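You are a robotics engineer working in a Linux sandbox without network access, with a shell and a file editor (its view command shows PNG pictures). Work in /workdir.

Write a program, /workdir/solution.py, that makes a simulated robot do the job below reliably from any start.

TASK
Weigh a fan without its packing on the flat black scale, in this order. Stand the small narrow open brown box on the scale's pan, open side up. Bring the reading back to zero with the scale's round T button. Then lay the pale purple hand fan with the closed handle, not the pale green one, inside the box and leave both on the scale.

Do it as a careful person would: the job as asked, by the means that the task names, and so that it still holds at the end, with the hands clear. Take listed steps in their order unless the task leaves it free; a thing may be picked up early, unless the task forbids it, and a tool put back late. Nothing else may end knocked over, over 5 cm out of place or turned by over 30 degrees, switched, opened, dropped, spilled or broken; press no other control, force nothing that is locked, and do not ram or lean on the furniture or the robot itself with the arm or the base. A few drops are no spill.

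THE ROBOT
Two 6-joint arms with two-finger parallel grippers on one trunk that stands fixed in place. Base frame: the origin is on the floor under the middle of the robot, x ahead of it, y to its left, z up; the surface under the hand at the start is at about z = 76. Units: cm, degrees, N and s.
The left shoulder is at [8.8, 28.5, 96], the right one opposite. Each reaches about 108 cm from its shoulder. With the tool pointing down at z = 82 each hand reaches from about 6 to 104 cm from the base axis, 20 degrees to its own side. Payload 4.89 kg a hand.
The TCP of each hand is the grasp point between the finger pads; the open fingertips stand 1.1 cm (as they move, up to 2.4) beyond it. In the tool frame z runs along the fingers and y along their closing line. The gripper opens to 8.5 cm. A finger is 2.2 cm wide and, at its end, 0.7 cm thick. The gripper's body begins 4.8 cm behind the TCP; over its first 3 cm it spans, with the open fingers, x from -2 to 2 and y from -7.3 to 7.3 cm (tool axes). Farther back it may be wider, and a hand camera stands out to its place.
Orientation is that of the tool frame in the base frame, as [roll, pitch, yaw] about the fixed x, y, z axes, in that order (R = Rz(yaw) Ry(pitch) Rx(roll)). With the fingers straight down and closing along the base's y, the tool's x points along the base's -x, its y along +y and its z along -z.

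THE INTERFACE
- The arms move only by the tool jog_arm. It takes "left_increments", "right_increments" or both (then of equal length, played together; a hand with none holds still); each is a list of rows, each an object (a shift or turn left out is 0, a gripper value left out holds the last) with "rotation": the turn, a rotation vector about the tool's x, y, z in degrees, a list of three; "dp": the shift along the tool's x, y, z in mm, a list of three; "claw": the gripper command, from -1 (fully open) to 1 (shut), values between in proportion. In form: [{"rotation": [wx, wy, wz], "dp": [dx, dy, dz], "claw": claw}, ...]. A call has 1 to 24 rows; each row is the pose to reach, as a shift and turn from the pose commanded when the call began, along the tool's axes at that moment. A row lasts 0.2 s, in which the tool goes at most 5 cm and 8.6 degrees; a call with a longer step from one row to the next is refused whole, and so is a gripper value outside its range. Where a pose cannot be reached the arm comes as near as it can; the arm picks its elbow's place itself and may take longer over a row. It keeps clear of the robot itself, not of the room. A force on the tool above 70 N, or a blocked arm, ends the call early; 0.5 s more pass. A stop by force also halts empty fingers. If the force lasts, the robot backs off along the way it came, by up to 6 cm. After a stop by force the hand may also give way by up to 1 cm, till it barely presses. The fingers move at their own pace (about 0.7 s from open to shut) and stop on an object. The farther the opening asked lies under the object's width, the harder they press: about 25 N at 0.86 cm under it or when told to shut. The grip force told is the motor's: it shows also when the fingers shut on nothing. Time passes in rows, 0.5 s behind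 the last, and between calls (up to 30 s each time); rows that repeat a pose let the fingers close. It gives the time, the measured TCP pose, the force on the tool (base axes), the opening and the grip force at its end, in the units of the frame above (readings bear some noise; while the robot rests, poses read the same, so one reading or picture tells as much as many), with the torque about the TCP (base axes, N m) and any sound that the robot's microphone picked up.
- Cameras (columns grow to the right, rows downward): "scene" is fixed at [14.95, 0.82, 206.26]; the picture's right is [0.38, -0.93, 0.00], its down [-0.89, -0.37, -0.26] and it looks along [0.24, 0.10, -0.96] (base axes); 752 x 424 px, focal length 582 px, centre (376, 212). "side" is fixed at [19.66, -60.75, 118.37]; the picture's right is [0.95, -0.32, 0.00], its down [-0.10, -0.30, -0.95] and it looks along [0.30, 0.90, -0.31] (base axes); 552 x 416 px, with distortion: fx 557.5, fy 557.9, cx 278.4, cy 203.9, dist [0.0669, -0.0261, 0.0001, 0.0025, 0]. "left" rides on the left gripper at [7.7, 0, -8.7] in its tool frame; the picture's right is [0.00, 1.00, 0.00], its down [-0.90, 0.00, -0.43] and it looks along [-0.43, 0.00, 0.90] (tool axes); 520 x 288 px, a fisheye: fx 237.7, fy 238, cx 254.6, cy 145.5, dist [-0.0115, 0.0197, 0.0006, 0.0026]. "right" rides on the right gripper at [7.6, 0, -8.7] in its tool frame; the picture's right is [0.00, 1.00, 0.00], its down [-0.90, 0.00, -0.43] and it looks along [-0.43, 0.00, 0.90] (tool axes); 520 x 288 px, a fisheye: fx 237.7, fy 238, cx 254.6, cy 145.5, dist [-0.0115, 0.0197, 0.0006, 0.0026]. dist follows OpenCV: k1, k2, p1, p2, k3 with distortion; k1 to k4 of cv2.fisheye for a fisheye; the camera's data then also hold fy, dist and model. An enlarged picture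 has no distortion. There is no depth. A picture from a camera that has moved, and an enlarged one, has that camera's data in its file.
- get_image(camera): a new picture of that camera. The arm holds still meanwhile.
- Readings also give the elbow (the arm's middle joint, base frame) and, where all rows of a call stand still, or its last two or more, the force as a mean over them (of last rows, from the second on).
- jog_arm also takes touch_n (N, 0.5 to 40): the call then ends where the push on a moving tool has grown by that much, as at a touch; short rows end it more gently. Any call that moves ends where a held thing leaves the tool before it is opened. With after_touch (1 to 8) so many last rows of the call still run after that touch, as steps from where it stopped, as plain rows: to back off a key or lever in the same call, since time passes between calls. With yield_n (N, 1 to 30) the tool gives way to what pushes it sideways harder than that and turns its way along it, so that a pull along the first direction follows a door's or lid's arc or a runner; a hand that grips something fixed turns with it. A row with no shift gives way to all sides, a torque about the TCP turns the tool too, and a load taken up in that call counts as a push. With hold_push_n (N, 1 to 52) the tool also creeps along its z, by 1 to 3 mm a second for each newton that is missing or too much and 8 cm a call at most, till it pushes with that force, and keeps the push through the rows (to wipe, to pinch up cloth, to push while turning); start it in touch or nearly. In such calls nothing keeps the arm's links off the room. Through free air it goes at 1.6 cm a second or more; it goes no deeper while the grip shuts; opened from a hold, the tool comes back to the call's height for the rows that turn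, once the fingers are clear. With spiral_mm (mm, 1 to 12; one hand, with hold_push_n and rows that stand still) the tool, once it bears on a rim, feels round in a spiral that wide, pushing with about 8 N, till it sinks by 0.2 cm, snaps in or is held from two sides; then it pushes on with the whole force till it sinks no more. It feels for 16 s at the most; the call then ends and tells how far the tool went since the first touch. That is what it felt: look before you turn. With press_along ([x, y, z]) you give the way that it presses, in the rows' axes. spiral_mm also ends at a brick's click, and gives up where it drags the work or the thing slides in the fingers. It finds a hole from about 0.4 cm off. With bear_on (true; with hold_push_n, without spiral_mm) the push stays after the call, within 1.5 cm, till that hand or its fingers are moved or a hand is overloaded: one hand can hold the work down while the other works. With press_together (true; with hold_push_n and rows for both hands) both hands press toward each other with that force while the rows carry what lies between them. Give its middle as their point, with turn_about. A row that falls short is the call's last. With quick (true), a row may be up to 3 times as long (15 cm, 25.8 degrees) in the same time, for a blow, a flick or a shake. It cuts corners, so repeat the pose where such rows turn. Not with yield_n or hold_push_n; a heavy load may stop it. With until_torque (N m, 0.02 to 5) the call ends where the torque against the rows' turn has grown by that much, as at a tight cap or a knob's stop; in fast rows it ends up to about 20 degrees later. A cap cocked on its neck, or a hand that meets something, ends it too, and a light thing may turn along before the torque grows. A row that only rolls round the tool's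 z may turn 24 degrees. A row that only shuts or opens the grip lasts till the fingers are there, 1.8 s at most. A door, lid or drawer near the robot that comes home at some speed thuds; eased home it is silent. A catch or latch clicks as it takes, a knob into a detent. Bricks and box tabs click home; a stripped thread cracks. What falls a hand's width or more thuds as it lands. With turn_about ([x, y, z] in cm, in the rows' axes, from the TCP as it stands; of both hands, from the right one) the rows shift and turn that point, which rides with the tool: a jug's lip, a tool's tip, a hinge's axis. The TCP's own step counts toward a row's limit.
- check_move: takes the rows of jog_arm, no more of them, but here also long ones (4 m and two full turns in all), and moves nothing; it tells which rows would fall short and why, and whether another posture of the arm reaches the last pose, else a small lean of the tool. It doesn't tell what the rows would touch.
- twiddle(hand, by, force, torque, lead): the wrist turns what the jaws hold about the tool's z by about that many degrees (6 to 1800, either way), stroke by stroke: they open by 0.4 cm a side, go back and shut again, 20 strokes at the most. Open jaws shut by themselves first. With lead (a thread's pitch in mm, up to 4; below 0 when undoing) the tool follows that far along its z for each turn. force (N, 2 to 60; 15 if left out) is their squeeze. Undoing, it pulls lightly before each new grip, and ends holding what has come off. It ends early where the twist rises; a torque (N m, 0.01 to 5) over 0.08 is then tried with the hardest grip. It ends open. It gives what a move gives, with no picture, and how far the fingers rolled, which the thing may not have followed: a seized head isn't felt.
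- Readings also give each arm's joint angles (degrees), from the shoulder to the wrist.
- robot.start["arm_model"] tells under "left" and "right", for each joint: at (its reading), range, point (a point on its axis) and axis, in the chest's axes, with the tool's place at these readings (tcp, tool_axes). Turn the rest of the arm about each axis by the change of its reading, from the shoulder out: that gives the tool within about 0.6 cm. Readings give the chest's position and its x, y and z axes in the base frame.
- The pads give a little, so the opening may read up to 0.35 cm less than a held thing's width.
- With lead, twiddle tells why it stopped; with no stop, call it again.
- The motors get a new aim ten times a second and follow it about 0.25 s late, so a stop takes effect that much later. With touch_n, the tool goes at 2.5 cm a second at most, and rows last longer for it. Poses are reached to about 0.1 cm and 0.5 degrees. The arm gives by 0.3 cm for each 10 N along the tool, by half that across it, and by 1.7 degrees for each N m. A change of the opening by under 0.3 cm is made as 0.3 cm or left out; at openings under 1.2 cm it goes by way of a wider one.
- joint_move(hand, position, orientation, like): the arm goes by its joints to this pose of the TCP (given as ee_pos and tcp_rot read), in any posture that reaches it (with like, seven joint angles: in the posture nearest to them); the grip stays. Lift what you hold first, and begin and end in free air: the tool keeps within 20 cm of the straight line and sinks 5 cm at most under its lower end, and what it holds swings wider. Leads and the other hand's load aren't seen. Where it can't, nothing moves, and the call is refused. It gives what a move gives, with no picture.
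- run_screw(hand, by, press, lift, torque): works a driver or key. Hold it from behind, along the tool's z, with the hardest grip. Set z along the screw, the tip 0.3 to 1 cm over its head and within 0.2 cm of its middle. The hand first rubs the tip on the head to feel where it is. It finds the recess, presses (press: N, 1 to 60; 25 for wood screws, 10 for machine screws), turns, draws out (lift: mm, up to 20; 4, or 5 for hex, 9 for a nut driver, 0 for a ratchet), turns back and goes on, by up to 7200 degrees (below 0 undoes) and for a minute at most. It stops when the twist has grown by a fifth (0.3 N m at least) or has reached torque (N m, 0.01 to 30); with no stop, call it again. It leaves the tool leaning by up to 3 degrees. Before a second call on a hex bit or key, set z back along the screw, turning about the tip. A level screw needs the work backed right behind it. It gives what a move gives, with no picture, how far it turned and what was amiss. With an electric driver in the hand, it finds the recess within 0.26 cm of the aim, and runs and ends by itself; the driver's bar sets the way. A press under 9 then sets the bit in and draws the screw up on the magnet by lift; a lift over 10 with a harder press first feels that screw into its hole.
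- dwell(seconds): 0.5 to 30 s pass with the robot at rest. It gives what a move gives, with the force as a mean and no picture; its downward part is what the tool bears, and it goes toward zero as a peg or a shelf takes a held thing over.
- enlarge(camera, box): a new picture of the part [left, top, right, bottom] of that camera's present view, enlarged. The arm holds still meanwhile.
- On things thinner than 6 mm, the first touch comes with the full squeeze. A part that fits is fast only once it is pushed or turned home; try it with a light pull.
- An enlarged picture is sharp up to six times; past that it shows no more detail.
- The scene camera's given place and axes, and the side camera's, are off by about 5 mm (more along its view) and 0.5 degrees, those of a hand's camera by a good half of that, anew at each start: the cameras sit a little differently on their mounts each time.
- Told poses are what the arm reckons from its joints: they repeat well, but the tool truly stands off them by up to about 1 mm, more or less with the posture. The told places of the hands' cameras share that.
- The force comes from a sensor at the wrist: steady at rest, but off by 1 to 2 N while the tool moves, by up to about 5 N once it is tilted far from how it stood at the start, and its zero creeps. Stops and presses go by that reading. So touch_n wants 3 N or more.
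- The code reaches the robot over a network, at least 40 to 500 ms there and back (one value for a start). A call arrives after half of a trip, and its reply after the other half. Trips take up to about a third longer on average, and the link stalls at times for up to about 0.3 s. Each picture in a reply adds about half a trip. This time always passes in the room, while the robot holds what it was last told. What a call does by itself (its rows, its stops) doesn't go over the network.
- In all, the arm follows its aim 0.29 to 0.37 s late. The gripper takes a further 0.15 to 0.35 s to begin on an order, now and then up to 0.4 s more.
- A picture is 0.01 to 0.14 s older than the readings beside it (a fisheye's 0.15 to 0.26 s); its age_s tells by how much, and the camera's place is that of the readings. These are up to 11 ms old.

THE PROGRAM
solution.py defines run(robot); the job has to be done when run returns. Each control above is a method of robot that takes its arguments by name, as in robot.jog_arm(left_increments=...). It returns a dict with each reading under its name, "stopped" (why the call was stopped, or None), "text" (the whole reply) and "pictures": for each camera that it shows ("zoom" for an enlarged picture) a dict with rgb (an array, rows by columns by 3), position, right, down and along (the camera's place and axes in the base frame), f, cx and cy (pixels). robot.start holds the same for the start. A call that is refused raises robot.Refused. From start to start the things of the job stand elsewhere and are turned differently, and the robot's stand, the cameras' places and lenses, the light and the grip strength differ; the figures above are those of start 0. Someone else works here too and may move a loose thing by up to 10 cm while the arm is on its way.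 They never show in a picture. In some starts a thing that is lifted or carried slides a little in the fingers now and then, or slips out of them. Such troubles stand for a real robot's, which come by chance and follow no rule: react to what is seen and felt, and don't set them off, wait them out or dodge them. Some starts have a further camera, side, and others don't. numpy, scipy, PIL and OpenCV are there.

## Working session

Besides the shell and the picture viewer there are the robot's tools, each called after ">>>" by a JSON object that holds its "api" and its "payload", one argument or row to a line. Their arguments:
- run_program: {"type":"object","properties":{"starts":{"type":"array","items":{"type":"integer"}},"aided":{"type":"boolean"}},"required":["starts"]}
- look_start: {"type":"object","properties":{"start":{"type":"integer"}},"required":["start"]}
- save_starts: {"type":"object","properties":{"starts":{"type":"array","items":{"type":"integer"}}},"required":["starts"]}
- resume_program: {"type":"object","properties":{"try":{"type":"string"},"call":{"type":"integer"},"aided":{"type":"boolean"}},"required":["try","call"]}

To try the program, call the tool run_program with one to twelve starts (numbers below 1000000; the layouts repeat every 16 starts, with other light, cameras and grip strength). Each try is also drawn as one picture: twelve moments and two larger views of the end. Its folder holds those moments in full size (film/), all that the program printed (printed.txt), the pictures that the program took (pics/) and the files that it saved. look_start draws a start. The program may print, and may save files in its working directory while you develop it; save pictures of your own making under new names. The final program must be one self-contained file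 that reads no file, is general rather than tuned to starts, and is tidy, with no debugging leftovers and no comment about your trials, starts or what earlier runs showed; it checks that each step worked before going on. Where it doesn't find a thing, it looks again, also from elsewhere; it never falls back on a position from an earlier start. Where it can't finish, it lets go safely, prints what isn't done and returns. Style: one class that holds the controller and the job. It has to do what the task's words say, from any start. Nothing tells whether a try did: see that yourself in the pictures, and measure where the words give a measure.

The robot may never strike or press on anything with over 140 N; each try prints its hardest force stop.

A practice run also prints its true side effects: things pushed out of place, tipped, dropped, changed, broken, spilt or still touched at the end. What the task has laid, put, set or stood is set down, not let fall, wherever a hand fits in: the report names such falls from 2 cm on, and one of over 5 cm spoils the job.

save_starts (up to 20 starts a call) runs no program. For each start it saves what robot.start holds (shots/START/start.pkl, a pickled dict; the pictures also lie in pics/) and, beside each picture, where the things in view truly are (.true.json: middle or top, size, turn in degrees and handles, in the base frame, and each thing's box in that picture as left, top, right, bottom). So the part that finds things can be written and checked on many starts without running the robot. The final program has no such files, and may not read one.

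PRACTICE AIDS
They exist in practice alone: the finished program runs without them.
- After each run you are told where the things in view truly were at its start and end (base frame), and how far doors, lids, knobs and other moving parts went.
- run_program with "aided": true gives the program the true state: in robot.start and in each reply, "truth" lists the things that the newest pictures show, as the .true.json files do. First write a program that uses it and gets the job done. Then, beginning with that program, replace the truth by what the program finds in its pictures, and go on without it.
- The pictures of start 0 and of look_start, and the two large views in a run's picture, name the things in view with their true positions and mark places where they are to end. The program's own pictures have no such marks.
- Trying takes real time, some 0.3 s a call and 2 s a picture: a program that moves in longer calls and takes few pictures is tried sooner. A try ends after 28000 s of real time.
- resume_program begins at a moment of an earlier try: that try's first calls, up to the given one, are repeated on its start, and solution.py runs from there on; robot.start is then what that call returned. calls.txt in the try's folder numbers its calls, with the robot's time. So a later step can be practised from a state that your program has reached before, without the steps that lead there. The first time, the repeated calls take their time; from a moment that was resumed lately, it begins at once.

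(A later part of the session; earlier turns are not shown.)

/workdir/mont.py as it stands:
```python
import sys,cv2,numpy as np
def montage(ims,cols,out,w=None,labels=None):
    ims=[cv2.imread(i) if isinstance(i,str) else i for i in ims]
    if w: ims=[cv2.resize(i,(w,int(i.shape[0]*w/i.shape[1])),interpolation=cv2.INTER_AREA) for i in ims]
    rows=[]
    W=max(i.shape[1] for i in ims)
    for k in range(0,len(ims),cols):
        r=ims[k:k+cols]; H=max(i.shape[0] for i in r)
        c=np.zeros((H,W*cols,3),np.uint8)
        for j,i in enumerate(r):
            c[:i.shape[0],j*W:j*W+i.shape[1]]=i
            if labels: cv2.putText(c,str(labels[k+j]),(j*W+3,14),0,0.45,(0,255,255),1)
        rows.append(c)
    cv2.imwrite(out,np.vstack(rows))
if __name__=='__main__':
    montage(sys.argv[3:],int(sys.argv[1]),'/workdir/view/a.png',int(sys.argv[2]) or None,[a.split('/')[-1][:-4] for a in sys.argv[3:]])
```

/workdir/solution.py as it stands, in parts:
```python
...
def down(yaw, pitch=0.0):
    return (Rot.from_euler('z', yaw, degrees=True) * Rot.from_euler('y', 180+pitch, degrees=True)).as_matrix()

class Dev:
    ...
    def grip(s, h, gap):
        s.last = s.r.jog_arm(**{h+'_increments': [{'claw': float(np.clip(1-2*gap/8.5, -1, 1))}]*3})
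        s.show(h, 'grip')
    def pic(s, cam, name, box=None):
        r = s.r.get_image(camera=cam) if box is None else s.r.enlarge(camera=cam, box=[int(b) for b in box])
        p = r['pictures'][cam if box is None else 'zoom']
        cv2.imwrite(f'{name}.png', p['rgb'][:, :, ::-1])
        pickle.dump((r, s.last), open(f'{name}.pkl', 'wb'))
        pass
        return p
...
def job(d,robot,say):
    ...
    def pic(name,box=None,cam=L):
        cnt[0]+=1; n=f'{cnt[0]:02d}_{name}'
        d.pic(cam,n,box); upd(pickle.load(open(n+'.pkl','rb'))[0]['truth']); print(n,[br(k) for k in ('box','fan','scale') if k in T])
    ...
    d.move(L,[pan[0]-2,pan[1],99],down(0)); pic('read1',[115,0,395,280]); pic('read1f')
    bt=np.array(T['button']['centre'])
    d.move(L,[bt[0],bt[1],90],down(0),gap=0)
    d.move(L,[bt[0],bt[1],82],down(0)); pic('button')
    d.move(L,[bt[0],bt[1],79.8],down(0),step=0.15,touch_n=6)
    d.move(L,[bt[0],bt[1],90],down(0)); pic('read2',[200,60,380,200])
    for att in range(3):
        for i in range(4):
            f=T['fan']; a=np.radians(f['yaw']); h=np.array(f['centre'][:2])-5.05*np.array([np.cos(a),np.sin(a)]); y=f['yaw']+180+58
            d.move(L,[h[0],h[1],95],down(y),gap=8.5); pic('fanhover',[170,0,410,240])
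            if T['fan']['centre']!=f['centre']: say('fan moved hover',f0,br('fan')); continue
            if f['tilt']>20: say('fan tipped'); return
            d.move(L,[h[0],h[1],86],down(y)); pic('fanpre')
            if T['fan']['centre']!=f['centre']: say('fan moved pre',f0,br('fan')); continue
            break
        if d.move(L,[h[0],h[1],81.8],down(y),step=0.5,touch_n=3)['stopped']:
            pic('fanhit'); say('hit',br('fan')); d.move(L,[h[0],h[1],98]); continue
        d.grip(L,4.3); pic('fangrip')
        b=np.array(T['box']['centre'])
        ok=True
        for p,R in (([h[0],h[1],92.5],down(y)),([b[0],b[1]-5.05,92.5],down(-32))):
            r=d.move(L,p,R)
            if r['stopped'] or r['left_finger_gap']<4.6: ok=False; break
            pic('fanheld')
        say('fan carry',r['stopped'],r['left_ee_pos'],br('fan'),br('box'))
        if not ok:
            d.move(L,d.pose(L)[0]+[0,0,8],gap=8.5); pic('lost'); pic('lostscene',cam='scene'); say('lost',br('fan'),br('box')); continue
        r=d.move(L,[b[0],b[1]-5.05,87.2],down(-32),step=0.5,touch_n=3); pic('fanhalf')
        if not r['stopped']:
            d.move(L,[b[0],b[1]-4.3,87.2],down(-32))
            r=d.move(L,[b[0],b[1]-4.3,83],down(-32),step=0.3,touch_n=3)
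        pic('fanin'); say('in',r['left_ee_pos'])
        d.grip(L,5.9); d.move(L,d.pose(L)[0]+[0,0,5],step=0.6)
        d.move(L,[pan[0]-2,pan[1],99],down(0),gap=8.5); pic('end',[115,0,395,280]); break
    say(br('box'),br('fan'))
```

>>> {"api": "run_program", "payload": {
  "starts": [1,2,3,4,5,6,7,8],
  "aided": true
}}

```text
start 1: the program ran to its end; ended at 69 s after 45 calls; force stops 0; side effects: none; picture: runs/005_start1/film.png
truly, at the start (base frame, cm): fan box middle [36.2, 34.6, 79.5], turned 25.0 degrees; bench scale pan top [65.8, -5.0, 77.8], turned -90.0 degrees; bench scale tare button middle [55.4, -10.5, 77.9], slid to -0.0 (shut 0.0, open 0.2); finished fan middle [66.0, 12.6, 79.2], turned -176.0 degrees; fan box top [36.2, 34.6, 76.1], turned 25.0 degrees; vane wheel middle [76.0, 48.0, 98.5], turned to 0.0 degrees (shut 0.0, open 360.0); bench scale middle [64.0, -5.0, 76.9], turned -90.0 degrees; green fan power button middle [60.1, 29.0, 79.4], slid to -0.0 (shut 0.0, open 0.1); handle cover middle [61.1, 29.0, 79.0], turned 180.0 degrees; lot card middle [58.0, -25.0, 76.1], turned -90.0 degrees; finished fan middle [64.0, 29.0, 79.2], turned 180.0 degrees; rubber stamp middle [71.0, -22.0, 79.9], turned -90.0 degrees; purple fan power button middle [62.1, 12.4, 79.4], slid to -0.0 (shut 0.0, open 0.1); handle cover middle [63.1, 12.4, 79.0], turned -176.0 degrees; air tester switch middle [65.6, 65.0, 81.1], turned to 0.0 degrees (shut 0.0, open 90.0); zero key middle [53.8, 64.5, 78.5], slid to -0.0 (shut 0.0, open 0.2)
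truly, at the end (base frame, cm): fan box middle [61.2, -18.6, 80.8], turned -24.0 degrees; bench scale pan top [65.8, -5.0, 77.8], turned -90.0 degrees; bench scale tare button middle [55.4, -10.5, 77.9], slid to -0.0 (shut 0.0, open 0.2); finished fan middle [70.7, -2.9, 81.0], turned 72.0 degrees; fan box top [61.2, -18.2, 77.4], turned -24.0 degrees; fan impeller middle [69.1, -7.7, 80.1], turned to 9.0 degrees (shut 0.0, open 360.0); handle cover middle [71.6, -0.2, 80.8], turned 72.0 degrees; purple fan power button middle [71.9, 0.8, 81.2], slid to -0.0 (shut 0.0, open 0.1); bench scale middle [64.0, -5.0, 76.9], turned -90.0 degrees; rubber stamp middle [71.0, -22.0, 79.9], turned -90.0 degrees; lot card middle [58.0, -25.1, 76.1], turned -90.0 degrees; green fan power button middle [60.1, 29.0, 79.4], slid to -0.0 (shut 0.0, open 0.1); handle cover middle [61.1, 29.0, 79.0], turned 180.0 degrees; finished fan middle [64.0, 29.0, 79.2], turned 180.0 degrees; box lid middle [91.0, 17.0, 77.0], turned -90.0 degrees; ink pad middle [69.0, -40.0, 76.8], turned -90.0 degrees
truly, parts that move: bench scale tare button slides from 0 (shut) to 2 (open) mm: -0 at the start, -0 to 1.5 on the way, -0 at the end; vane wheel turns from 0 (shut) to 360 (open) degrees: 0 at the start, 0 to 0 on the way, 0 at the end; green fan power button slides from 0 (shut) to 1 (open) mm: -0 at the start, -0 to -0 on the way, -0 at the end; purple fan power button slides from 0 (shut) to 1 (open) mm: -0 at the start, -0 to -0 on the way, -0 at the end; air tester switch turns from 0 (shut) to 90 (open) degrees: 0 at the start, 0 to 0 on the way, 0 at the end; zero key slides from 0 (shut) to 2 (open) mm: -0 at the start, -0 to -0 on the way, -0 at the end; count key slides from 0 (shut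) to 2 (open) mm: -0 at the start, -0 to -0 on the way, -0 at the end; fan impeller turns from 0 (shut) to 360 (open) degrees: -0 at the start, -0.3 to 9 on the way, 9 at the end
box carry None [65.78, -4.98, 84.03] ('box', [65.7, -5.0, 82.5], 0.0, 0)
fan carry None [65.82, -10.08, 92.61] ('fan', [67.5, -6.1, 87.8], 79.0, 30) ('box', [62.6, -15.9, 81.3], -17.0, 0)
in [65.85, -10.01, 92.58]
('box', [61.2, -18.6, 80.8], -24.0, 6) ('fan', [70.7, -2.9, 81.0], 72.0, 0)

start 2: the program ran to its end; ended at 69 s after 47 calls; force stops 0; side effects: none; picture: runs/005_start2/film.png
truly, at the start (base frame, cm): fan box middle [45.1, 37.4, 79.5], turned -156.0 degrees; bench scale pan top [65.8, 0.0, 77.8], turned -90.0 degrees; bench scale tare button middle [55.4, -5.5, 77.9], slid to -0.0 (shut 0.0, open 0.2); finished fan middle [66.0, 17.6, 79.2], turned -176.0 degrees; fan box top [45.1, 37.4, 76.1], turned -156.0 degrees; vane wheel middle [76.0, 53.0, 98.5], turned to 0.0 degrees (shut 0.0, open 360.0); bench scale middle [64.0, 0.0, 76.9], turned -90.0 degrees; green fan power button middle [60.1, 34.0, 79.4], slid to -0.0 (shut 0.0, open 0.1); handle cover middle [61.1, 34.0, 79.0], turned 180.0 degrees; finished fan middle [64.0, 34.0, 79.2], turned 180.0 degrees; rubber stamp middle [71.0, -17.0, 79.9], turned -90.0 degrees; handle cover middle [63.1, 17.4, 79.0], turned -176.0 degrees; lot card middle [58.0, -20.0, 76.1], turned -90.0 degrees; air tester switch middle [65.6, 70.0, 81.1], turned to 0.0 degrees (shut 0.0, open 90.0); zero key middle [53.8, 69.5, 78.5], slid to -0.0 (shut 0.0, open 0.2); count key middle [53.8, 73.6, 78.5], slid to -0.0 (shut 0.0, open 0.2)
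truly, at the end (base frame, cm): fan box middle [65.9, 0.0, 81.3], turned -180.0 degrees; bench scale pan top [65.8, 0.0, 77.8], turned -90.0 degrees; bench scale tare button middle [55.4, -5.5, 77.9], slid to -0.0 (shut 0.0, open 0.2); finished fan middle [65.9, 0.8, 81.4], turned 90.0 degrees; fan box top [65.9, 0.0, 77.9], turned -180.0 degrees; handle cover middle [65.9, 3.6, 81.1], turned 90.0 degrees; purple fan power button middle [65.9, 4.7, 81.6], slid to -0.0 (shut 0.0, open 0.1); fan impeller middle [65.9, -4.3, 80.5], turned to 5.6 degrees (shut 0.0, open 360.0); bench scale middle [64.0, 0.0, 76.9], turned -90.0 degrees; rubber stamp middle [71.0, -17.0, 79.9], turned -90.0 degrees; lot card middle [58.0, -20.0, 76.1], turned -90.0 degrees; green fan power button middle [60.1, 34.0, 79.4], slid to -0.0 (shut 0.0, open 0.1); handle cover middle [61.1, 34.0, 79.0], turned 180.0 degrees; finished fan middle [64.0, 34.0, 79.2], turned 180.0 degrees; box lid middle [91.0, 22.0, 77.0], turned -90.0 degrees; ink pad middle [69.0, -35.0, 76.8], turned -90.0 degrees
truly, parts that move: bench scale tare button slides from 0 (shut) to 2 (open) mm: -0 at the start, -0 to 1.5 on the way, -0 at the end; vane wheel turns from 0 (shut) to 360 (open) degrees: 0 at the start, 0 to 0 on the way, 0 at the end; green fan power button slides from 0 (shut) to 1 (open) mm: -0 at the start, -0 to -0 on the way, -0 at the end; air tester switch turns from 0 (shut) to 90 (open) degrees: 0 at the start, 0 to 0 on the way, 0 at the end; zero key slides from 0 (shut) to 2 (open) mm: -0 at the start, -0 to -0 on the way, -0 at the end; count key slides from 0 (shut) to 2 (open) mm: -0 at the start, -0 to -0 on the way, -0 at the end; purple fan power button slides from 0 (shut) to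 1 (open) mm: -0 at the start, -0 to -0 on the way, -0 at the end; fan impeller turns from 0 (shut) to 360 (open) degrees: -0 at the start, -0 to 5.7 on the way, 5.6 at the end
box carry None [65.84, -0.03, 84.04] ('box', [65.9, -0.1, 82.4], -180.0, 1)
fan carry None [65.99, -5.06, 92.48] ('fan', [65.9, 0.0, 89.8], 90.0, 0) ('box', [65.9, 0.0, 81.3], -180.0, 0)
in [65.88, -4.32, 84.06]
('box', [65.9, 0.0, 81.3], -180.0, 0) ('fan', [65.9, 0.8, 81.4], 90.0, 0)

start 3: the program ran to its end; ended at 77 s after 59 calls; force stops 0; side effects: none; picture: runs/005_start3/film.png
truly, at the start (base frame, cm): fan box middle [35.1, -6.3, 79.5], turned 2.0 degrees; bench scale pan top [65.8, -5.0, 77.8], turned -90.0 degrees; bench scale tare button middle [55.4, -10.5, 77.9], slid to -0.0 (shut 0.0, open 0.2); finished fan middle [66.0, 12.6, 79.2], turned -176.0 degrees; fan box top [35.1, -6.3, 76.1], turned 2.0 degrees; purple fan power button middle [62.1, 12.4, 79.4], slid to -0.0 (shut 0.0, open 0.1); handle cover middle [63.1, 12.4, 79.0], turned -176.0 degrees; handle cover middle [61.1, 29.0, 79.0], turned 180.0 degrees; finished fan middle [64.0, 29.0, 79.2], turned 180.0 degrees; ink pad middle [69.0, -40.0, 76.8], turned -90.0 degrees; bench scale middle [64.0, -5.0, 76.9], turned -90.0 degrees; rubber stamp middle [71.0, -22.0, 79.9], turned -90.0 degrees; lot card middle [58.0, -25.0, 76.1], turned -90.0 degrees; vane wheel middle [76.0, 48.0, 98.5], turned to 0.0 degrees (shut 0.0, open 360.0)
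truly, at the end (base frame, cm): fan box middle [65.8, -5.0, 81.3], turned 1.0 degrees; bench scale pan top [65.8, -5.0, 77.8], turned -90.0 degrees; bench scale tare button middle [55.4, -10.5, 77.9], slid to -0.0 (shut 0.0, open 0.2); finished fan middle [66.5, -4.7, 81.4], turned 83.0 degrees; fan box top [65.8, -5.0, 77.9], turned 1.0 degrees; handle cover middle [66.8, -1.8, 81.1], turned 83.0 degrees; purple fan power button middle [66.9, -0.8, 81.6], slid to -0.0 (shut 0.0, open 0.1); fan impeller middle [65.9, -9.7, 80.5], turned to 5.9 degrees (shut 0.0, open 360.0); bench scale middle [64.0, -5.0, 76.9], turned -90.0 degrees; rubber stamp middle [71.0, -22.0, 79.9], turned -90.0 degrees; lot card middle [58.0, -25.0, 76.1], turned -90.0 degrees; handle cover middle [61.1, 29.0, 79.0], turned 180.0 degrees; finished fan middle [64.0, 29.0, 79.2], turned 180.0 degrees; box lid middle [91.0, 17.0, 77.0], turned -90.0 degrees; ink pad middle [69.0, -40.0, 76.8], turned -90.0 degrees; shipping carton middle [101.2, -23.5, 85.5], turned -90.0 degrees
truly, parts that move: bench scale tare button slides from 0 (shut) to 2 (open) mm: -0 at the start, -0 to 1.5 on the way, -0 at the end; purple fan power button slides from 0 (shut) to 1 (open) mm: -0 at the start, -0 to -0 on the way, -0 at the end; vane wheel turns from 0 (shut) to 360 (open) degrees: 0 at the start, 0 to 0 on the way, 0 at the end; green fan power button slides from 0 (shut) to 1 (open) mm: -0 at the start, -0 to -0 on the way, -0 at the end; fan impeller turns from 0 (shut) to 360 (open) degrees: -0 at the start, -0 to 6 on the way, 5.9 at the end
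box carry stopped in row 7 (left hand): the held thing left the tool; the commanded pose is now the measured one [58.28, -5.37, 90.02] ('box', [49.3, -5.8, 79.5], 0.0, 0)
lost ('box', [49.3, -5.8, 79.5], 0.0, 0)
box carry None [65.78, -5.13, 84.0] ('box', [65.8, -5.1, 82.4], 0.0, 0)
fan carry None [65.7, -10.07, 92.58] ('fan', [66.2, -5.2, 89.7], 86.0, 6) ('box', [65.8, -5.0, 81.3], 1.0, 0)
in [65.82, -9.28, 84.97]
('box', [65.8, -5.0, 81.3], 1.0, 0) ('fan', [66.5, -4.7, 81.4], 83.0, 0)

start 4: the program ran to its end; ended at 69 s after 47 calls; force stops 0; side effects: none; picture: runs/005_start4/film.png
truly, at the start (base frame, cm): fan box middle [36.5, 32.0, 79.5], turned -152.0 degrees; bench scale pan top [70.8, -5.0, 77.8], turned -90.0 degrees; bench scale tare button middle [60.4, -10.5, 77.9], slid to -0.0 (shut 0.0, open 0.2); finished fan middle [71.0, 12.6, 79.2], turned -176.0 degrees; fan box top [36.5, 32.0, 76.1], turned -152.0 degrees; vane wheel middle [81.0, 48.0, 98.5], turned to 0.0 degrees (shut 0.0, open 360.0); bench scale middle [69.0, -5.0, 76.9], turned -90.0 degrees; purple fan power button middle [67.1, 12.4, 79.4], slid to -0.0 (shut 0.0, open 0.1); handle cover middle [68.1, 12.4, 79.0], turned -176.0 degrees; green fan power button middle [65.1, 29.0, 79.4], slid to -0.0 (shut 0.0, open 0.1); lot card middle [63.0, -25.0, 76.1], turned -90.0 degrees; zero key middle [58.8, 64.5, 78.5], slid to -0.0 (shut 0.0, open 0.2); handle cover middle [66.1, 29.0, 79.0], turned 180.0 degrees; rubber stamp middle [76.0, -22.0, 79.9], turned -90.0 degrees; air tester switch middle [70.6, 65.0, 81.1], turned to 0.0 degrees (shut 0.0, open 90.0); finished fan middle [69.0, 29.0, 79.2], turned 180.0 degrees
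truly, at the end (base frame, cm): fan box middle [70.8, -5.0, 81.3], turned -180.0 degrees; bench scale pan top [70.8, -5.0, 77.8], turned -90.0 degrees; bench scale tare button middle [60.4, -10.5, 77.9], slid to -0.0 (shut 0.0, open 0.2); finished fan middle [70.8, -4.3, 81.4], turned 90.0 degrees; fan box top [70.8, -5.0, 77.9], turned -180.0 degrees; handle cover middle [70.8, -1.4, 81.1], turned 90.0 degrees; purple fan power button middle [70.8, -0.4, 81.6], slid to -0.0 (shut 0.0, open 0.1); fan impeller middle [70.8, -9.3, 80.5], turned to 5.9 degrees (shut 0.0, open 360.0); bench scale middle [69.0, -5.0, 76.9], turned -90.0 degrees; rubber stamp middle [76.0, -22.0, 79.9], turned -90.0 degrees; lot card middle [63.0, -25.0, 76.1], turned -90.0 degrees; green fan power button middle [65.1, 29.0, 79.4], slid to -0.0 (shut 0.0, open 0.1); handle cover middle [66.1, 29.0, 79.0], turned 180.0 degrees; finished fan middle [69.0, 29.0, 79.2], turned 180.0 degrees; fan impeller middle [74.0, 29.0, 78.3], turned to 0.0 degrees (shut 0.0, open 360.0); box lid middle [96.0, 17.0, 77.0], turned -90.0 degrees
truly, parts that move: bench scale tare button slides from 0 (shut) to 2 (open) mm: -0 at the start, -0 to 1.4 on the way, -0 at the end; vane wheel turns from 0 (shut) to 360 (open) degrees: 0 at the start, 0 to 0 on the way, 0 at the end; purple fan power button slides from 0 (shut) to 1 (open) mm: -0 at the start, -0 to -0 on the way, -0 at the end; green fan power button slides from 0 (shut) to 1 (open) mm: -0 at the start, -0 to -0 on the way, -0 at the end; zero key slides from 0 (shut) to 2 (open) mm: -0 at the start, -0 to -0 on the way, -0 at the end; air tester switch turns from 0 (shut) to 90 (open) degrees: 0 at the start, 0 to 0 on the way, 0 at the end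; count key slides from 0 (shut) to 2 (open) mm: -0 at the start, -0 to -0 on the way, -0 at the end; fan impeller turns from 0 (shut) to 360 (open) degrees: 0 at the start, 0 to 5.9 on the way, 5.9 at the end
box carry None [70.79, -4.94, 84.04] ('box', [70.8, -5.0, 82.5], -180.0, 0)
fan carry None [70.88, -10.12, 92.6] ('fan', [70.9, -5.1, 89.9], 90.0, 0) ('box', [70.8, -5.0, 81.3], -180.0, 0)
in [70.81, -9.33, 84.06]
('box', [70.8, -5.0, 81.3], -180.0, 0) ('fan', [70.8, -4.3, 81.4], 90.0, 0)

start 5: the program ran to its end; ended at 68 s after 47 calls; force stops 0; side effects: none; picture: runs/005_start5/film.png
truly, at the start (base frame, cm): fan box middle [39.4, -0.1, 79.5], turned 134.0 degrees; bench scale pan top [65.8, -5.0, 77.8], turned -90.0 degrees; bench scale tare button middle [55.4, -10.5, 77.9], slid to -0.0 (shut 0.0, open 0.2); finished fan middle [66.0, 12.6, 79.2], turned -176.0 degrees; fan box top [39.4, -0.1, 76.1], turned 134.0 degrees; rubber stamp middle [71.0, -22.0, 79.9], turned -90.0 degrees; lot card middle [58.0, -25.0, 76.1], turned -90.0 degrees; green fan power button middle [60.1, 29.0, 79.4], slid to -0.0 (shut 0.0, open 0.1); ink pad middle [69.0, -40.0, 76.8], turned -90.0 degrees; handle cover middle [61.1, 29.0, 79.0], turned 180.0 degrees; purple fan power button middle [62.1, 12.4, 79.4], slid to -0.0 (shut 0.0, open 0.1); handle cover middle [63.1, 12.4, 79.0], turned -176.0 degrees; finished fan middle [64.0, 29.0, 79.2], turned 180.0 degrees; vane wheel middle [76.0, 48.0, 98.5], turned to 0.0 degrees (shut 0.0, open 360.0); bench scale middle [64.0, -5.0, 76.9], turned -90.0 degrees; box lid middle [91.0, 17.0, 77.0], turned -90.0 degrees
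truly, at the end (base frame, cm): fan box middle [65.8, -5.0, 81.3], turned 180.0 degrees; bench scale pan top [65.8, -5.0, 77.8], turned -90.0 degrees; bench scale tare button middle [55.4, -10.5, 77.9], slid to -0.0 (shut 0.0, open 0.2); finished fan middle [65.9, -4.3, 81.4], turned 89.0 degrees; fan box top [65.8, -5.0, 77.9], turned 180.0 degrees; handle cover middle [65.9, -1.5, 81.1], turned 89.0 degrees; purple fan power button middle [66.0, -0.4, 81.6], slid to -0.0 (shut 0.0, open 0.1); fan impeller middle [65.8, -9.4, 80.5], turned to 5.8 degrees (shut 0.0, open 360.0); bench scale middle [64.0, -5.0, 76.9], turned -90.0 degrees; rubber stamp middle [71.0, -22.0, 79.9], turned -90.0 degrees; lot card middle [58.0, -25.0, 76.1], turned -90.0 degrees; green fan power button middle [60.1, 29.0, 79.4], slid to -0.0 (shut 0.0, open 0.1); handle cover middle [61.1, 29.0, 79.0], turned 180.0 degrees; finished fan middle [64.0, 29.0, 79.2], turned 180.0 degrees; box lid middle [91.0, 17.0, 77.0], turned -90.0 degrees; ink pad middle [69.0, -40.0, 76.8], turned -90.0 degrees
truly, parts that move: bench scale tare button slides from 0 (shut) to 2 (open) mm: -0 at the start, -0 to 1.5 on the way, -0 at the end; green fan power button slides from 0 (shut) to 1 (open) mm: -0 at the start, -0 to -0 on the way, -0 at the end; purple fan power button slides from 0 (shut) to 1 (open) mm: -0 at the start, -0 to -0 on the way, -0 at the end; vane wheel turns from 0 (shut) to 360 (open) degrees: 0 at the start, 0 to 0 on the way, 0 at the end; fan impeller turns from 0 (shut) to 360 (open) degrees: -0 at the start, -0 to 5.8 on the way, 5.8 at the end
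box carry None [65.81, -5.09, 83.98] ('box', [65.8, -5.2, 82.4], 180.0, 0)
fan carry None [65.68, -10.14, 92.49] ('fan', [65.7, -5.1, 89.9], 90.0, 0) ('box', [65.8, -5.1, 81.3], 180.0, 0)
in [65.85, -9.42, 84.0]
('box', [65.8, -5.0, 81.3], 180.0, 0) ('fan', [65.9, -4.3, 81.4], 89.0, 0)

start 6: the program ran to its end; ended at 91 s after 51 calls; force stops 0; side effects: none; picture: runs/005_start6/film.png
truly, at the start (base frame, cm): fan box middle [44.7, 17.2, 79.5], turned 65.0 degrees; bench scale pan top [70.8, -5.0, 77.8], turned -90.0 degrees; bench scale tare button middle [60.4, -10.5, 77.9], slid to -0.0 (shut 0.0, open 0.2); finished fan middle [71.0, 12.6, 79.2], turned -176.0 degrees; fan box top [44.7, 17.2, 76.1], turned 65.0 degrees; handle cover middle [66.1, 29.0, 79.0], turned 180.0 degrees; lot card middle [63.0, -25.0, 76.1], turned -90.0 degrees; finished fan middle [69.0, 29.0, 79.2], turned 180.0 degrees; rubber stamp middle [76.0, -22.0, 79.9], turned -90.0 degrees; handle cover middle [68.1, 12.4, 79.0], turned -176.0 degrees; ink pad middle [74.0, -40.0, 76.8], turned -90.0 degrees; bench scale middle [69.0, -5.0, 76.9], turned -90.0 degrees
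truly, at the end (base frame, cm): fan box middle [70.8, -4.9, 81.3], turned 0.0 degrees; bench scale pan top [70.8, -5.0, 77.8], turned -90.0 degrees; bench scale tare button middle [60.4, -10.5, 77.9], slid to -0.0 (shut 0.0, open 0.2); finished fan middle [71.4, -4.4, 81.4], turned 83.0 degrees; fan box top [70.8, -4.9, 77.9], turned 0.0 degrees; handle cover middle [71.7, -1.6, 81.1], turned 83.0 degrees; purple fan power button middle [71.8, -0.5, 81.6], slid to -0.0 (shut 0.0, open 0.1); fan impeller middle [70.8, -9.4, 80.5], turned to 5.2 degrees (shut 0.0, open 360.0); bench scale middle [69.0, -5.0, 76.9], turned -90.0 degrees; rubber stamp middle [76.0, -22.0, 79.9], turned -90.0 degrees; lot card middle [63.0, -25.0, 76.1], turned -90.0 degrees; handle cover middle [66.1, 29.0, 79.0], turned 180.0 degrees; finished fan middle [69.0, 29.0, 79.2], turned 180.0 degrees; box lid middle [96.0, 17.0, 77.0], turned -90.0 degrees; ink pad middle [74.0, -40.0, 76.8], turned -90.0 degrees; shipping carton middle [106.2, -23.5, 85.5], turned -90.0 degrees
truly, parts that move: bench scale tare button slides from 0 (shut) to 2 (open) mm: -0 at the start, -0 to 1.5 on the way, -0 at the end; purple fan power button slides from 0 (shut) to 1 (open) mm: -0 at the start, -0 to -0 on the way, -0 at the end; green fan power button slides from 0 (shut) to 1 (open) mm: -0 at the start, -0 to -0 on the way, -0 at the end; vane wheel turns from 0 (shut) to 360 (open) degrees: 0 at the start, 0 to 0 on the way, 0 at the end; fan impeller turns from 0 (shut) to 360 (open) degrees: -0 at the start, -0 to 5.4 on the way, 5.2 at the end
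box moved pre ('box', [44.7, 17.2, 79.5], 65.0, 0) ('box', [42.4, 7.7, 79.5], 65.0, 0)
box carry None [70.8, -5.01, 84.02] ('box', [70.8, -4.9, 82.4], 0.0, 0)
fan carry None [70.85, -9.97, 92.48] ('fan', [71.4, -4.9, 89.6], 86.0, 8) ('box', [70.8, -4.9, 81.3], 0.0, 0)
in [70.77, -9.22, 84.82]
('box', [70.8, -4.9, 81.3], 0.0, 0) ('fan', [71.4, -4.4, 81.4], 83.0, 0)

start 7: the program ran to its end; ended at 67 s after 47 calls; force stops 0; side effects: none; picture: runs/005_start7/film.png
truly, at the start (base frame, cm): fan box middle [34.0, 26.5, 79.5], turned -125.0 degrees; bench scale pan top [65.8, 0.0, 77.8], turned -90.0 degrees; bench scale tare button middle [55.4, -5.5, 77.9], slid to -0.0 (shut 0.0, open 0.2); finished fan middle [66.0, 17.6, 79.2], turned -176.0 degrees; fan box top [34.0, 26.5, 76.1], turned -125.0 degrees; vane wheel middle [76.0, 53.0, 98.5], turned to 0.0 degrees (shut 0.0, open 360.0); green fan power button middle [60.0, 34.0, 79.4], slid to -0.0 (shut 0.0, open 0.1); handle cover middle [61.1, 34.0, 79.0], turned -180.0 degrees; finished fan middle [64.0, 34.0, 79.2], turned 180.0 degrees; air tester switch middle [65.6, 70.0, 81.1], turned to 0.0 degrees (shut 0.0, open 90.0); zero key middle [53.8, 69.5, 78.5], slid to -0.0 (shut 0.0, open 0.2); tally counter middle [55.0, 72.0, 77.1], turned -90.0 degrees; count key middle [53.8, 73.6, 78.5], slid to -0.0 (shut 0.0, open 0.2); lot card middle [58.0, -20.0, 76.1], turned -90.0 degrees; bench scale middle [64.0, 0.0, 76.9], turned -90.0 degrees; rubber stamp middle [71.0, -17.0, 79.9], turned -90.0 degrees
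truly, at the end (base frame, cm): fan box middle [65.9, 0.1, 81.3], turned 179.0 degrees; bench scale pan top [65.8, 0.0, 77.8], turned -90.0 degrees; bench scale tare button middle [55.4, -5.5, 77.9], slid to -0.0 (shut 0.0, open 0.2); finished fan middle [66.1, 0.6, 81.4], turned 87.0 degrees; fan box top [65.9, 0.1, 77.9], turned 179.0 degrees; handle cover middle [66.2, 3.4, 81.1], turned 87.0 degrees; purple fan power button middle [66.3, 4.5, 81.6], slid to -0.0 (shut 0.0, open 0.1); fan impeller middle [65.8, -4.5, 80.5], turned to 5.9 degrees (shut 0.0, open 360.0); bench scale middle [64.0, 0.0, 76.9], turned -90.0 degrees; rubber stamp middle [71.0, -17.0, 79.9], turned -90.0 degrees; lot card middle [58.0, -20.0, 76.1], turned -90.0 degrees; green fan power button middle [60.0, 34.0, 79.4], slid to -0.0 (shut 0.0, open 0.1); handle cover middle [61.1, 34.0, 79.0], turned -180.0 degrees; finished fan middle [64.0, 34.0, 79.2], turned 180.0 degrees; box lid middle [91.0, 22.0, 77.0], turned -90.0 degrees; ink pad middle [69.0, -35.0, 76.8], turned -90.0 degrees
truly, parts that move: bench scale tare button slides from 0 (shut) to 2 (open) mm: -0 at the start, -0 to 1.5 on the way, -0 at the end; vane wheel turns from 0 (shut) to 360 (open) degrees: 0 at the start, 0 to 0 on the way, 0 at the end; green fan power button slides from 0 (shut) to 1 (open) mm: -0 at the start, -0 to -0 on the way, -0 at the end; air tester switch turns from 0 (shut) to 90 (open) degrees: 0 at the start, 0 to 0 on the way, 0 at the end; zero key slides from 0 (shut) to 2 (open) mm: -0 at the start, -0 to -0 on the way, -0 at the end; count key slides from 0 (shut) to 2 (open) mm: -0 at the start, -0 to -0 on the way, -0 at the end; purple fan power button slides from 0 (shut) to 1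 (open) mm: -0 at the start, -0 to -0 on the way, -0 at the end; fan impeller turns from 0 (shut) to 360 (open) degrees: -0 at the start, -0 to 6 on the way, 5.9 at the end
box carry None [65.9, -0.01, 84.43] ('box', [65.9, 0.0, 81.3], -180.0, 0)
fan carry None [65.96, -4.98, 92.6] ('fan', [65.9, 0.1, 89.9], 90.0, 0) ('box', [65.9, 0.0, 81.3], -180.0, 0)
in [65.89, -4.29, 84.35]
('box', [65.9, 0.1, 81.3], 179.0, 0) ('fan', [66.1, 0.6, 81.4], 87.0, 0)

start 8: the program ran to its end; ended at 83 s after 51 calls; force stops 0; side effects: none; picture: runs/005_start8/film.png
truly, at the start (base frame, cm): fan box middle [38.4, 27.1, 79.5], turned 66.0 degrees; bench scale pan top [65.8, -10.0, 77.8], turned -90.0 degrees; bench scale tare button middle [55.4, -15.5, 77.9], slid to -0.0 (shut 0.0, open 0.2); finished fan middle [66.0, 7.6, 79.2], turned -176.0 degrees; fan box top [38.4, 27.1, 76.1], turned 66.0 degrees; green fan power button middle [60.1, 24.0, 79.4], slid to -0.0 (shut 0.0, open 0.1); handle cover middle [61.1, 24.0, 79.0], turned 180.0 degrees; vane wheel middle [76.0, 43.0, 98.5], turned to 0.0 degrees (shut 0.0, open 360.0); bench scale middle [64.0, -10.0, 76.9], turned -90.0 degrees; finished fan middle [64.0, 24.0, 79.2], turned 180.0 degrees; rubber stamp middle [71.0, -27.0, 79.9], turned -90.0 degrees; lot card middle [58.0, -30.0, 76.1], turned -90.0 degrees; purple fan power button middle [62.1, 7.4, 79.4], slid to -0.0 (shut 0.0, open 0.1); handle cover middle [63.1, 7.4, 79.0], turned -176.0 degrees; zero key middle [53.8, 59.5, 78.5], slid to -0.0 (shut 0.0, open 0.2); ink pad middle [69.0, -45.0, 76.8], turned -90.0 degrees
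truly, at the end (base frame, cm): fan box middle [65.7, -10.3, 81.3], turned 0.0 degrees; bench scale pan top [65.8, -10.0, 77.8], turned -90.0 degrees; bench scale tare button middle [55.4, -15.5, 77.9], slid to -0.0 (shut 0.0, open 0.2); finished fan middle [65.8, -9.6, 81.4], turned 90.0 degrees; fan box top [65.7, -10.3, 77.9], turned 0.0 degrees; handle cover middle [65.8, -6.7, 81.1], turned 90.0 degrees; purple fan power button middle [65.8, -5.7, 81.6], slid to -0.0 (shut 0.0, open 0.1); fan impeller middle [65.8, -14.6, 80.5], turned to 5.9 degrees (shut 0.0, open 360.0); bench scale middle [64.0, -10.0, 76.9], turned -90.0 degrees; rubber stamp middle [71.0, -27.0, 79.9], turned -90.0 degrees; lot card middle [58.0, -30.0, 76.1], turned -90.0 degrees; green fan power button middle [60.1, 24.0, 79.4], slid to -0.0 (shut 0.0, open 0.1); handle cover middle [61.1, 24.0, 79.0], turned 180.0 degrees; finished fan middle [64.0, 24.0, 79.2], turned 180.0 degrees; box lid middle [91.0, 12.0, 77.0], turned -90.0 degrees; ink pad middle [69.0, -45.0, 76.8], turned -90.0 degrees
truly, parts that move: bench scale tare button slides from 0 (shut) to 2 (open) mm: -0 at the start, -0 to 1.5 on the way, -0 at the end; green fan power button slides from 0 (shut) to 1 (open) mm: -0 at the start, -0 to -0 on the way, -0 at the end; vane wheel turns from 0 (shut) to 360 (open) degrees: 0 at the start, 0 to 0 on the way, 0 at the end; purple fan power button slides from 0 (shut) to 1 (open) mm: -0 at the start, -0 to -0 on the way, -0 at the end; zero key slides from 0 (shut) to 2 (open) mm: -0 at the start, -0 to -0 on the way, -0 at the end; air tester switch turns from 0 (shut) to 90 (open) degrees: 0 at the start, 0 to 0 on the way, 0 at the end; count key slides from 0 (shut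) to 2 (open) mm: -0 at the start, -0 to -0 on the way, -0 at the end; fan impeller turns from 0 (shut) to 360 (open) degrees: -0 at the start, -0 to 5.9 on the way, 5.9 at the end
box moved pre ('box', [38.4, 27.1, 79.5], 66.0, 0) ('box', [36.3, 18.0, 79.5], 65.0, 0)
box carry None [65.83, -9.92, 84.02] ('box', [65.8, -10.0, 82.4], 1.0, 0)
fan carry None [65.86, -15.18, 92.52] ('fan', [65.9, -10.2, 89.9], 90.0, 0) ('box', [65.8, -10.1, 81.3], 1.0, 0)
in [65.86, -14.36, 84.07]
('box', [65.7, -10.3, 81.3], 0.0, 0) ('fan', [65.8, -9.6, 81.4], 90.0, 0)
```

```bash
cd /workdir; for s in 1 3 6; do echo == $s; sed -n '/fangrip/,/fanin/p' runs/005_start$s/log.txt | sed "s/, ('scale.*//" | cut -c1-150; done; echo == 7; sed -n '/boxpre/,/boxplaced/p' runs/005_start7/log.txt | cut -c1-130;  echo == 3; sed -n '/boxpre/,/lost/p' runs/005_start3/log.txt | head -7| cut -c1-230; cd runs; python3 ../mont.py 3 0 005_start1/*fanheld.png 005_start1/*fanhalf.png 005_start6/*fanheld.png 005_start6/*fanin.png
```

```text
== 1
13_fangrip [('box', [65.8, -5.0, 81.3], 0.0, 0), ('fan', [66.0, 12.6, 79.2], -176.0, 0)
 t 56.0 [71.01, 12.95, 92.49] [-179.9, 0.1, -118.3] F [0.2, 0.1, -1.6] T [-0.03, -0.02, -0.01] gap 5.49 39.8  []
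14_fanheld [('box', [65.8, -5.0, 81.3], 0.0, 0), ('fan', [67.0, 14.4, 87.7], 173.0, 30)
 t 59.7 [65.82, -10.08, 92.61] [-179.8, 0.1, 148.1] F [-0.2, 0.3, 0.9] T [-0.02, 0.04, 0.01] gap 5.49 40.0  []
15_fanheld [('box', [62.6, -15.9, 81.3], -17.0, 0), ('fan', [67.5, -6.1, 87.8], 79.0, 30)
fan carry None [65.82, -10.08, 92.61] ('fan', [67.5, -6.1, 87.8], 79.0, 30) ('box', [62.6, -15.9, 81.3], -17.0, 0)
 t 61.1 [65.85, -10.01, 92.58] [-179.7, 0.1, 148.1] F [-0.1, 0.7, 0.5] T [-0.06, 0.02, 0.01] gap 5.49 39.7 stopped in row 2 (left hand): the force on 
16_fanhalf [('box', [62.6, -15.9, 81.3], -17.0, 0), ('fan', [67.5, -6.1, 87.8], 79.0, 30)
17_fanin [('box', [62.6, -15.9, 81.3], -17.0, 0), ('fan', [67.5, -6.1, 87.8], 79.0, 30)
== 3
18_fangrip [('box', [65.8, -5.0, 81.3], 1.0, 0), ('fan', [66.1, 12.6, 79.2], -177.0, 0)
 t 60.7 [71.0, 12.94, 92.46] [-179.8, 0.4, -117.7] F [-0.3, -0.5, -1.6] T [0.06, -0.1, -0.01] gap 5.35 20.5  []
19_fanheld [('box', [65.8, -5.0, 81.3], 1.0, 0), ('fan', [66.1, 12.8, 89.6], -178.0, 4)
 t 64.1 [65.7, -10.07, 92.58] [-179.7, 0.0, 147.8] F [-0.4, 0.0, -0.9] T [-0.06, -0.06, 0.0] gap 5.31 20.8  []
20_fanheld [('box', [65.8, -5.0, 81.3], 1.0, 0), ('fan', [66.2, -5.2, 89.7], 86.0, 6)
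fan carry None [65.7, -10.07, 92.58] ('fan', [66.2, -5.2, 89.7], 86.0, 6) ('box', [65.8, -5.0, 81.3], 1.0, 0)
 t 67.3 [65.8, -10.02, 87.28] [-179.8, 0.0, 147.8] F [-0.5, -0.3, -0.9] T [-0.03, -0.06, 0.02] gap 5.31 21.2  []
21_fanhalf [('box', [65.8, -5.0, 81.3], 1.0, 0), ('fan', [66.3, -5.2, 84.3], 87.0, 6)
 t 68.4 [65.84, -9.26, 87.2] [179.9, -0.3, 148.3] F [-0.3, -0.8, -1.1] T [0.04, -0.05, 0.0] gap 5.31 20.4  []
 t 71.1 [65.82, -9.28, 84.97] [179.6, 0.0, 148.3] F [-0.1, -0.5, -1.2] T [0.01, 0.0, 0.0] gap 5.31 20.1 stopped in row 10 (left hand): the force on th
22_fanin [('box', [65.8, -5.0, 81.3], 1.0, 0), ('fan', [66.4, -4.5, 82.0], 86.0, 7)
== 6
15_fangrip [('box', [70.8, -4.9, 81.3], 0.0, 0), ('fan', [71.0, 12.6, 79.2], -176.0, 0)
 t 68.6 [76.06, 12.99, 92.49] [180.0, -0.2, -117.9] F [0.0, -0.9, -1.5] T [0.13, -0.08, 0.01] gap 5.36 26.5  []
16_fanheld [('box', [70.8, -4.9, 81.3], 0.0, 0), ('fan', [71.0, 12.7, 89.9], -176.0, 0)
 t 72.9 [70.85, -9.97, 92.48] [180.0, -0.1, 148.1] F [-1.0, -0.3, -0.9] T [-0.02, -0.13, 0.01] gap 5.32 25.3  []
17_fanheld [('box', [70.8, -4.9, 81.3], 0.0, 0), ('fan', [71.4, -4.9, 89.6], 86.0, 8)
fan carry None [70.85, -9.97, 92.48] ('fan', [71.4, -4.9, 89.6], 86.0, 8) ('box', [70.8, -4.9, 81.3], 0.0, 0)
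 t 77.0 [70.88, -9.93, 87.16] [180.0, -0.1, 148.1] F [-0.4, -1.0, -0.8] T [0.08, -0.07, 0.02] gap 5.32 25.8  []
18_fanhalf [('box', [70.8, -4.9, 81.3], 0.0, 0), ('fan', [71.4, -4.9, 84.3], 86.0, 8)
 t 79.2 [70.83, -9.19, 87.23] [180.0, -0.1, 148.1] F [-0.3, -1.4, -1.8] T [0.1, -0.06, 0.01] gap 5.32 25.1  []
 t 82.2 [70.77, -9.22, 84.82] [179.9, -0.1, 148.1] F [-0.1, -0.9, -1.2] T [0.21, -0.04, 0.01] gap 5.32 25.5 stopped in row 11 (left hand): the force o
19_fanin [('box', [70.8, -4.9, 81.3], 0.0, 0), ('fan', [71.3, -4.3, 82.0], 86.0, 8)
== 7
04_boxpre [('box', [34.0, 26.5, 79.5], -125.0, 0), ('fan', [66.0, 17.6, 79.2], -176.0, 0), ('scale', [64.0, 0.0, 76.9], -90.0, 0)]
 t 13.4 [34.01, 26.54, 80.99] [-180.0, 0.1, 145.0] F [0.5, 0.3, 0.0] T [-0.04, 0.07, 0.02] gap 8.53 0.1  []
grip t 16.0 [34.01, 26.53, 81.04] [-180.0, 0.1, 145.0] F [-0.3, 0.4, 3.2] T [-0.04, 0.04, 0.03] gap 7.31 24.7  []
 t 17.5 [34.02, 26.48, 89.91] [179.9, -0.2, 145.0] F [0.0, 0.1, -0.7] T [-0.02, 0.02, 0.0] gap 7.28 25.0  []
 t 20.6 [65.7, -0.05, 90.06] [179.8, 0.1, 89.9] F [0.2, 0.4, -0.8] T [-0.07, 0.03, 0.0] gap 7.28 24.8  []
 t 21.9 [65.9, -0.01, 84.43] [-179.9, -0.2, 90.0] F [-1.2, 1.4, 11.5] T [0.05, 0.18, 0.02] gap 7.28 25.7  []
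05_boxheld [('box', [65.9, 0.0, 81.3], -180.0, 0), ('fan', [66.0, 17.6, 79.2], -176.0, 0), ('scale', [64.0, 0.0, 76.9], -90.0, 0)]
box carry None [65.9, -0.01, 84.43] ('box', [65.9, 0.0, 81.3], -180.0, 0)
 t 23.1 [65.91, -0.02, 84.44] [-179.9, -0.2, 90.0] F [0.1, 0.3, 2.1] T [-0.03, 0.06, 0.02] gap 7.28 24.8 stopped in row 3 (left ha
grip t 25.1 [65.91, -0.02, 84.44] [-179.9, -0.2, 90.0] F [0.1, 0.4, 0.1] T [-0.06, 0.01, 0.02] gap 8.47 0.1  []
 t 26.8 [65.82, 0.11, 97.93] [-179.9, 0.2, 90.0] F [0.3, 0.1, -0.4] T [-0.02, 0.02, -0.01] gap 8.47 0.0  []
06_boxplaced [('box', [65.9, 0.0, 81.3], -180.0, 0), ('fan', [66.0, 17.6, 79.2], -176.0, 0), ('scale', [64.0, 0.0, 76.9], -90.0, 0
== 3
04_boxpre [('box', [35.1, -6.3, 79.5], 2.0, 0), ('fan', [66.0, 12.6, 79.2], -176.0, 0), ('scale', [64.0, -5.0, 76.9], -90.0, 0)]
 t 12.2 [35.15, -6.35, 81.0] [179.9, -0.3, 92.2] F [-0.1, -0.2, 0.0] T [0.03, -0.02, 0.01] gap 8.53 0.0  []
grip t 13.9 [35.15, -6.36, 81.04] [179.9, -0.3, 92.2] F [-0.3, 0.0, 3.1] T [0.06, 0.0, 0.0] gap 7.33 17.5  []
 t 15.4 [35.09, -6.26, 89.96] [-179.8, 0.0, 92.2] F [-0.6, -0.1, -0.9] T [0.01, -0.08, -0.01] gap 7.33 17.3  []
 t 17.2 [58.28, -5.37, 90.02] [-179.6, 0.1, 90.2] F [0.0, -0.3, 0.0] T [0.02, 0.01, 0.03] gap 6.59 0.1 stopped in row 7 (left hand): the held thing left the tool; the commanded pose is now the  []
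05_boxheld [('box', [49.3, -5.8, 79.5], 0.0, 0), ('fan', [66.0, 12.6, 79.2], -176.0, 0), ('scale', [64.0, -5.0, 76.9], -90.0, 0)]
box carry stopped in row 7 (left hand): the held thing left the tool; the commanded pose is now the measured one [58.28, -5.37, 90.02] ('box', [49.3, -5.8, 79.5], 0.0, 0)
```

View /workdir/view/a.png

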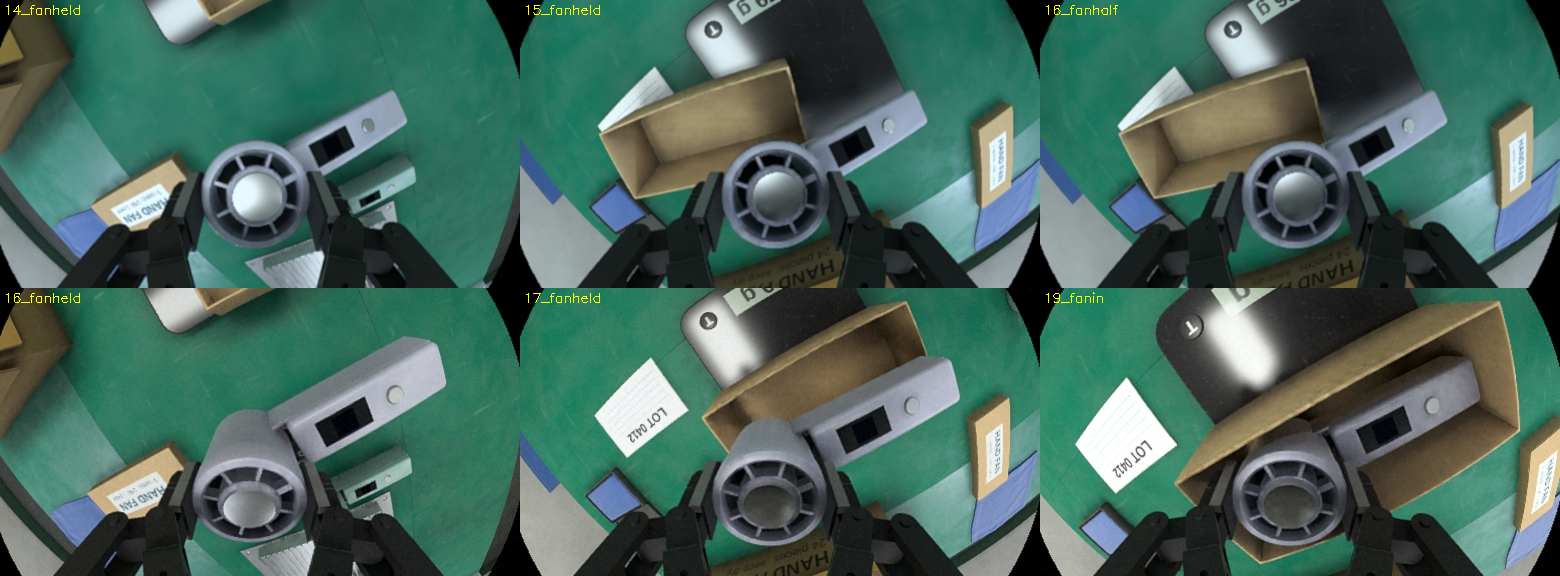

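```bash
cd /workdir && grep -h '^grip' runs/005_start*/log.txt | awk '{print $(NF-2),$(NF-1)}' | tr '\n' ';'; grep -h 'gap 0.0' runs/005_start1/log.txt | cut -c1-150; python3 - <<'E'
s=open('solution.py').read()
s=s.replace("y=f['yaw']+180+58","y=f['yaw']+180+90").replace("down(-32)","down(0)").replace("b[1]-4.3","b[1]-4.15").replace("92.5","94")
s=s.replace("d.grip(L,5.9);","d.grip(L,5.8); pic('released');")
open('solution.py','w').write(s)
E
cp solution.py aided1.py
```

```text
7.28 23.3;8.48 0.0;5.36 37.2;5.88 0.9;7.32 16.9;8.52 0.0;5.35 20.4;5.95 0.1;7.33 17.5;7.33 17.6;8.53 0.0;5.35 20.8;5.92 0.1;7.32 21.0;8.52 0.1;5.35 21.3;5.95 0.2;7.29 25.5;8.51 0.0;5.36 24.6;5.96 0.1;7.32 17.6;8.53 0.0;5.36 26.5;5.92 0.0;7.31 24.7;8.47 0.1;5.37 37.9;5.92 0.0;7.28 31.9;8.52 0.2;5.35 38.8;5.92 0.0; t 36.7 [55.35, -10.54, 90.01] [-179.9, 0.0, -179.9] F [0.2, 0.5, 0.5] T [-0.06, 0.03, 0.01] gap 0.0 29.1  []
 t 38.3 [55.41, -10.48, 81.98] [-179.9, -0.1, -179.9] F [-0.5, 0.1, 0.7] T [-0.02, -0.09, 0.01] gap 0.0 29.0  []
 t 42.4 [55.39, -10.51, 80.28] [-179.9, -0.1, -179.9] F [-0.3, 0.1, 2.7] T [0.02, -0.03, 0.03] gap 0.0 29.9 stopped in row 16 (left hand): the force o
 t 44.0 [55.37, -10.48, 89.91] [-179.9, -0.1, -179.9] F [0.1, 0.0, -0.5] T [-0.01, 0.01, -0.01] gap 0.0 29.1  []
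```

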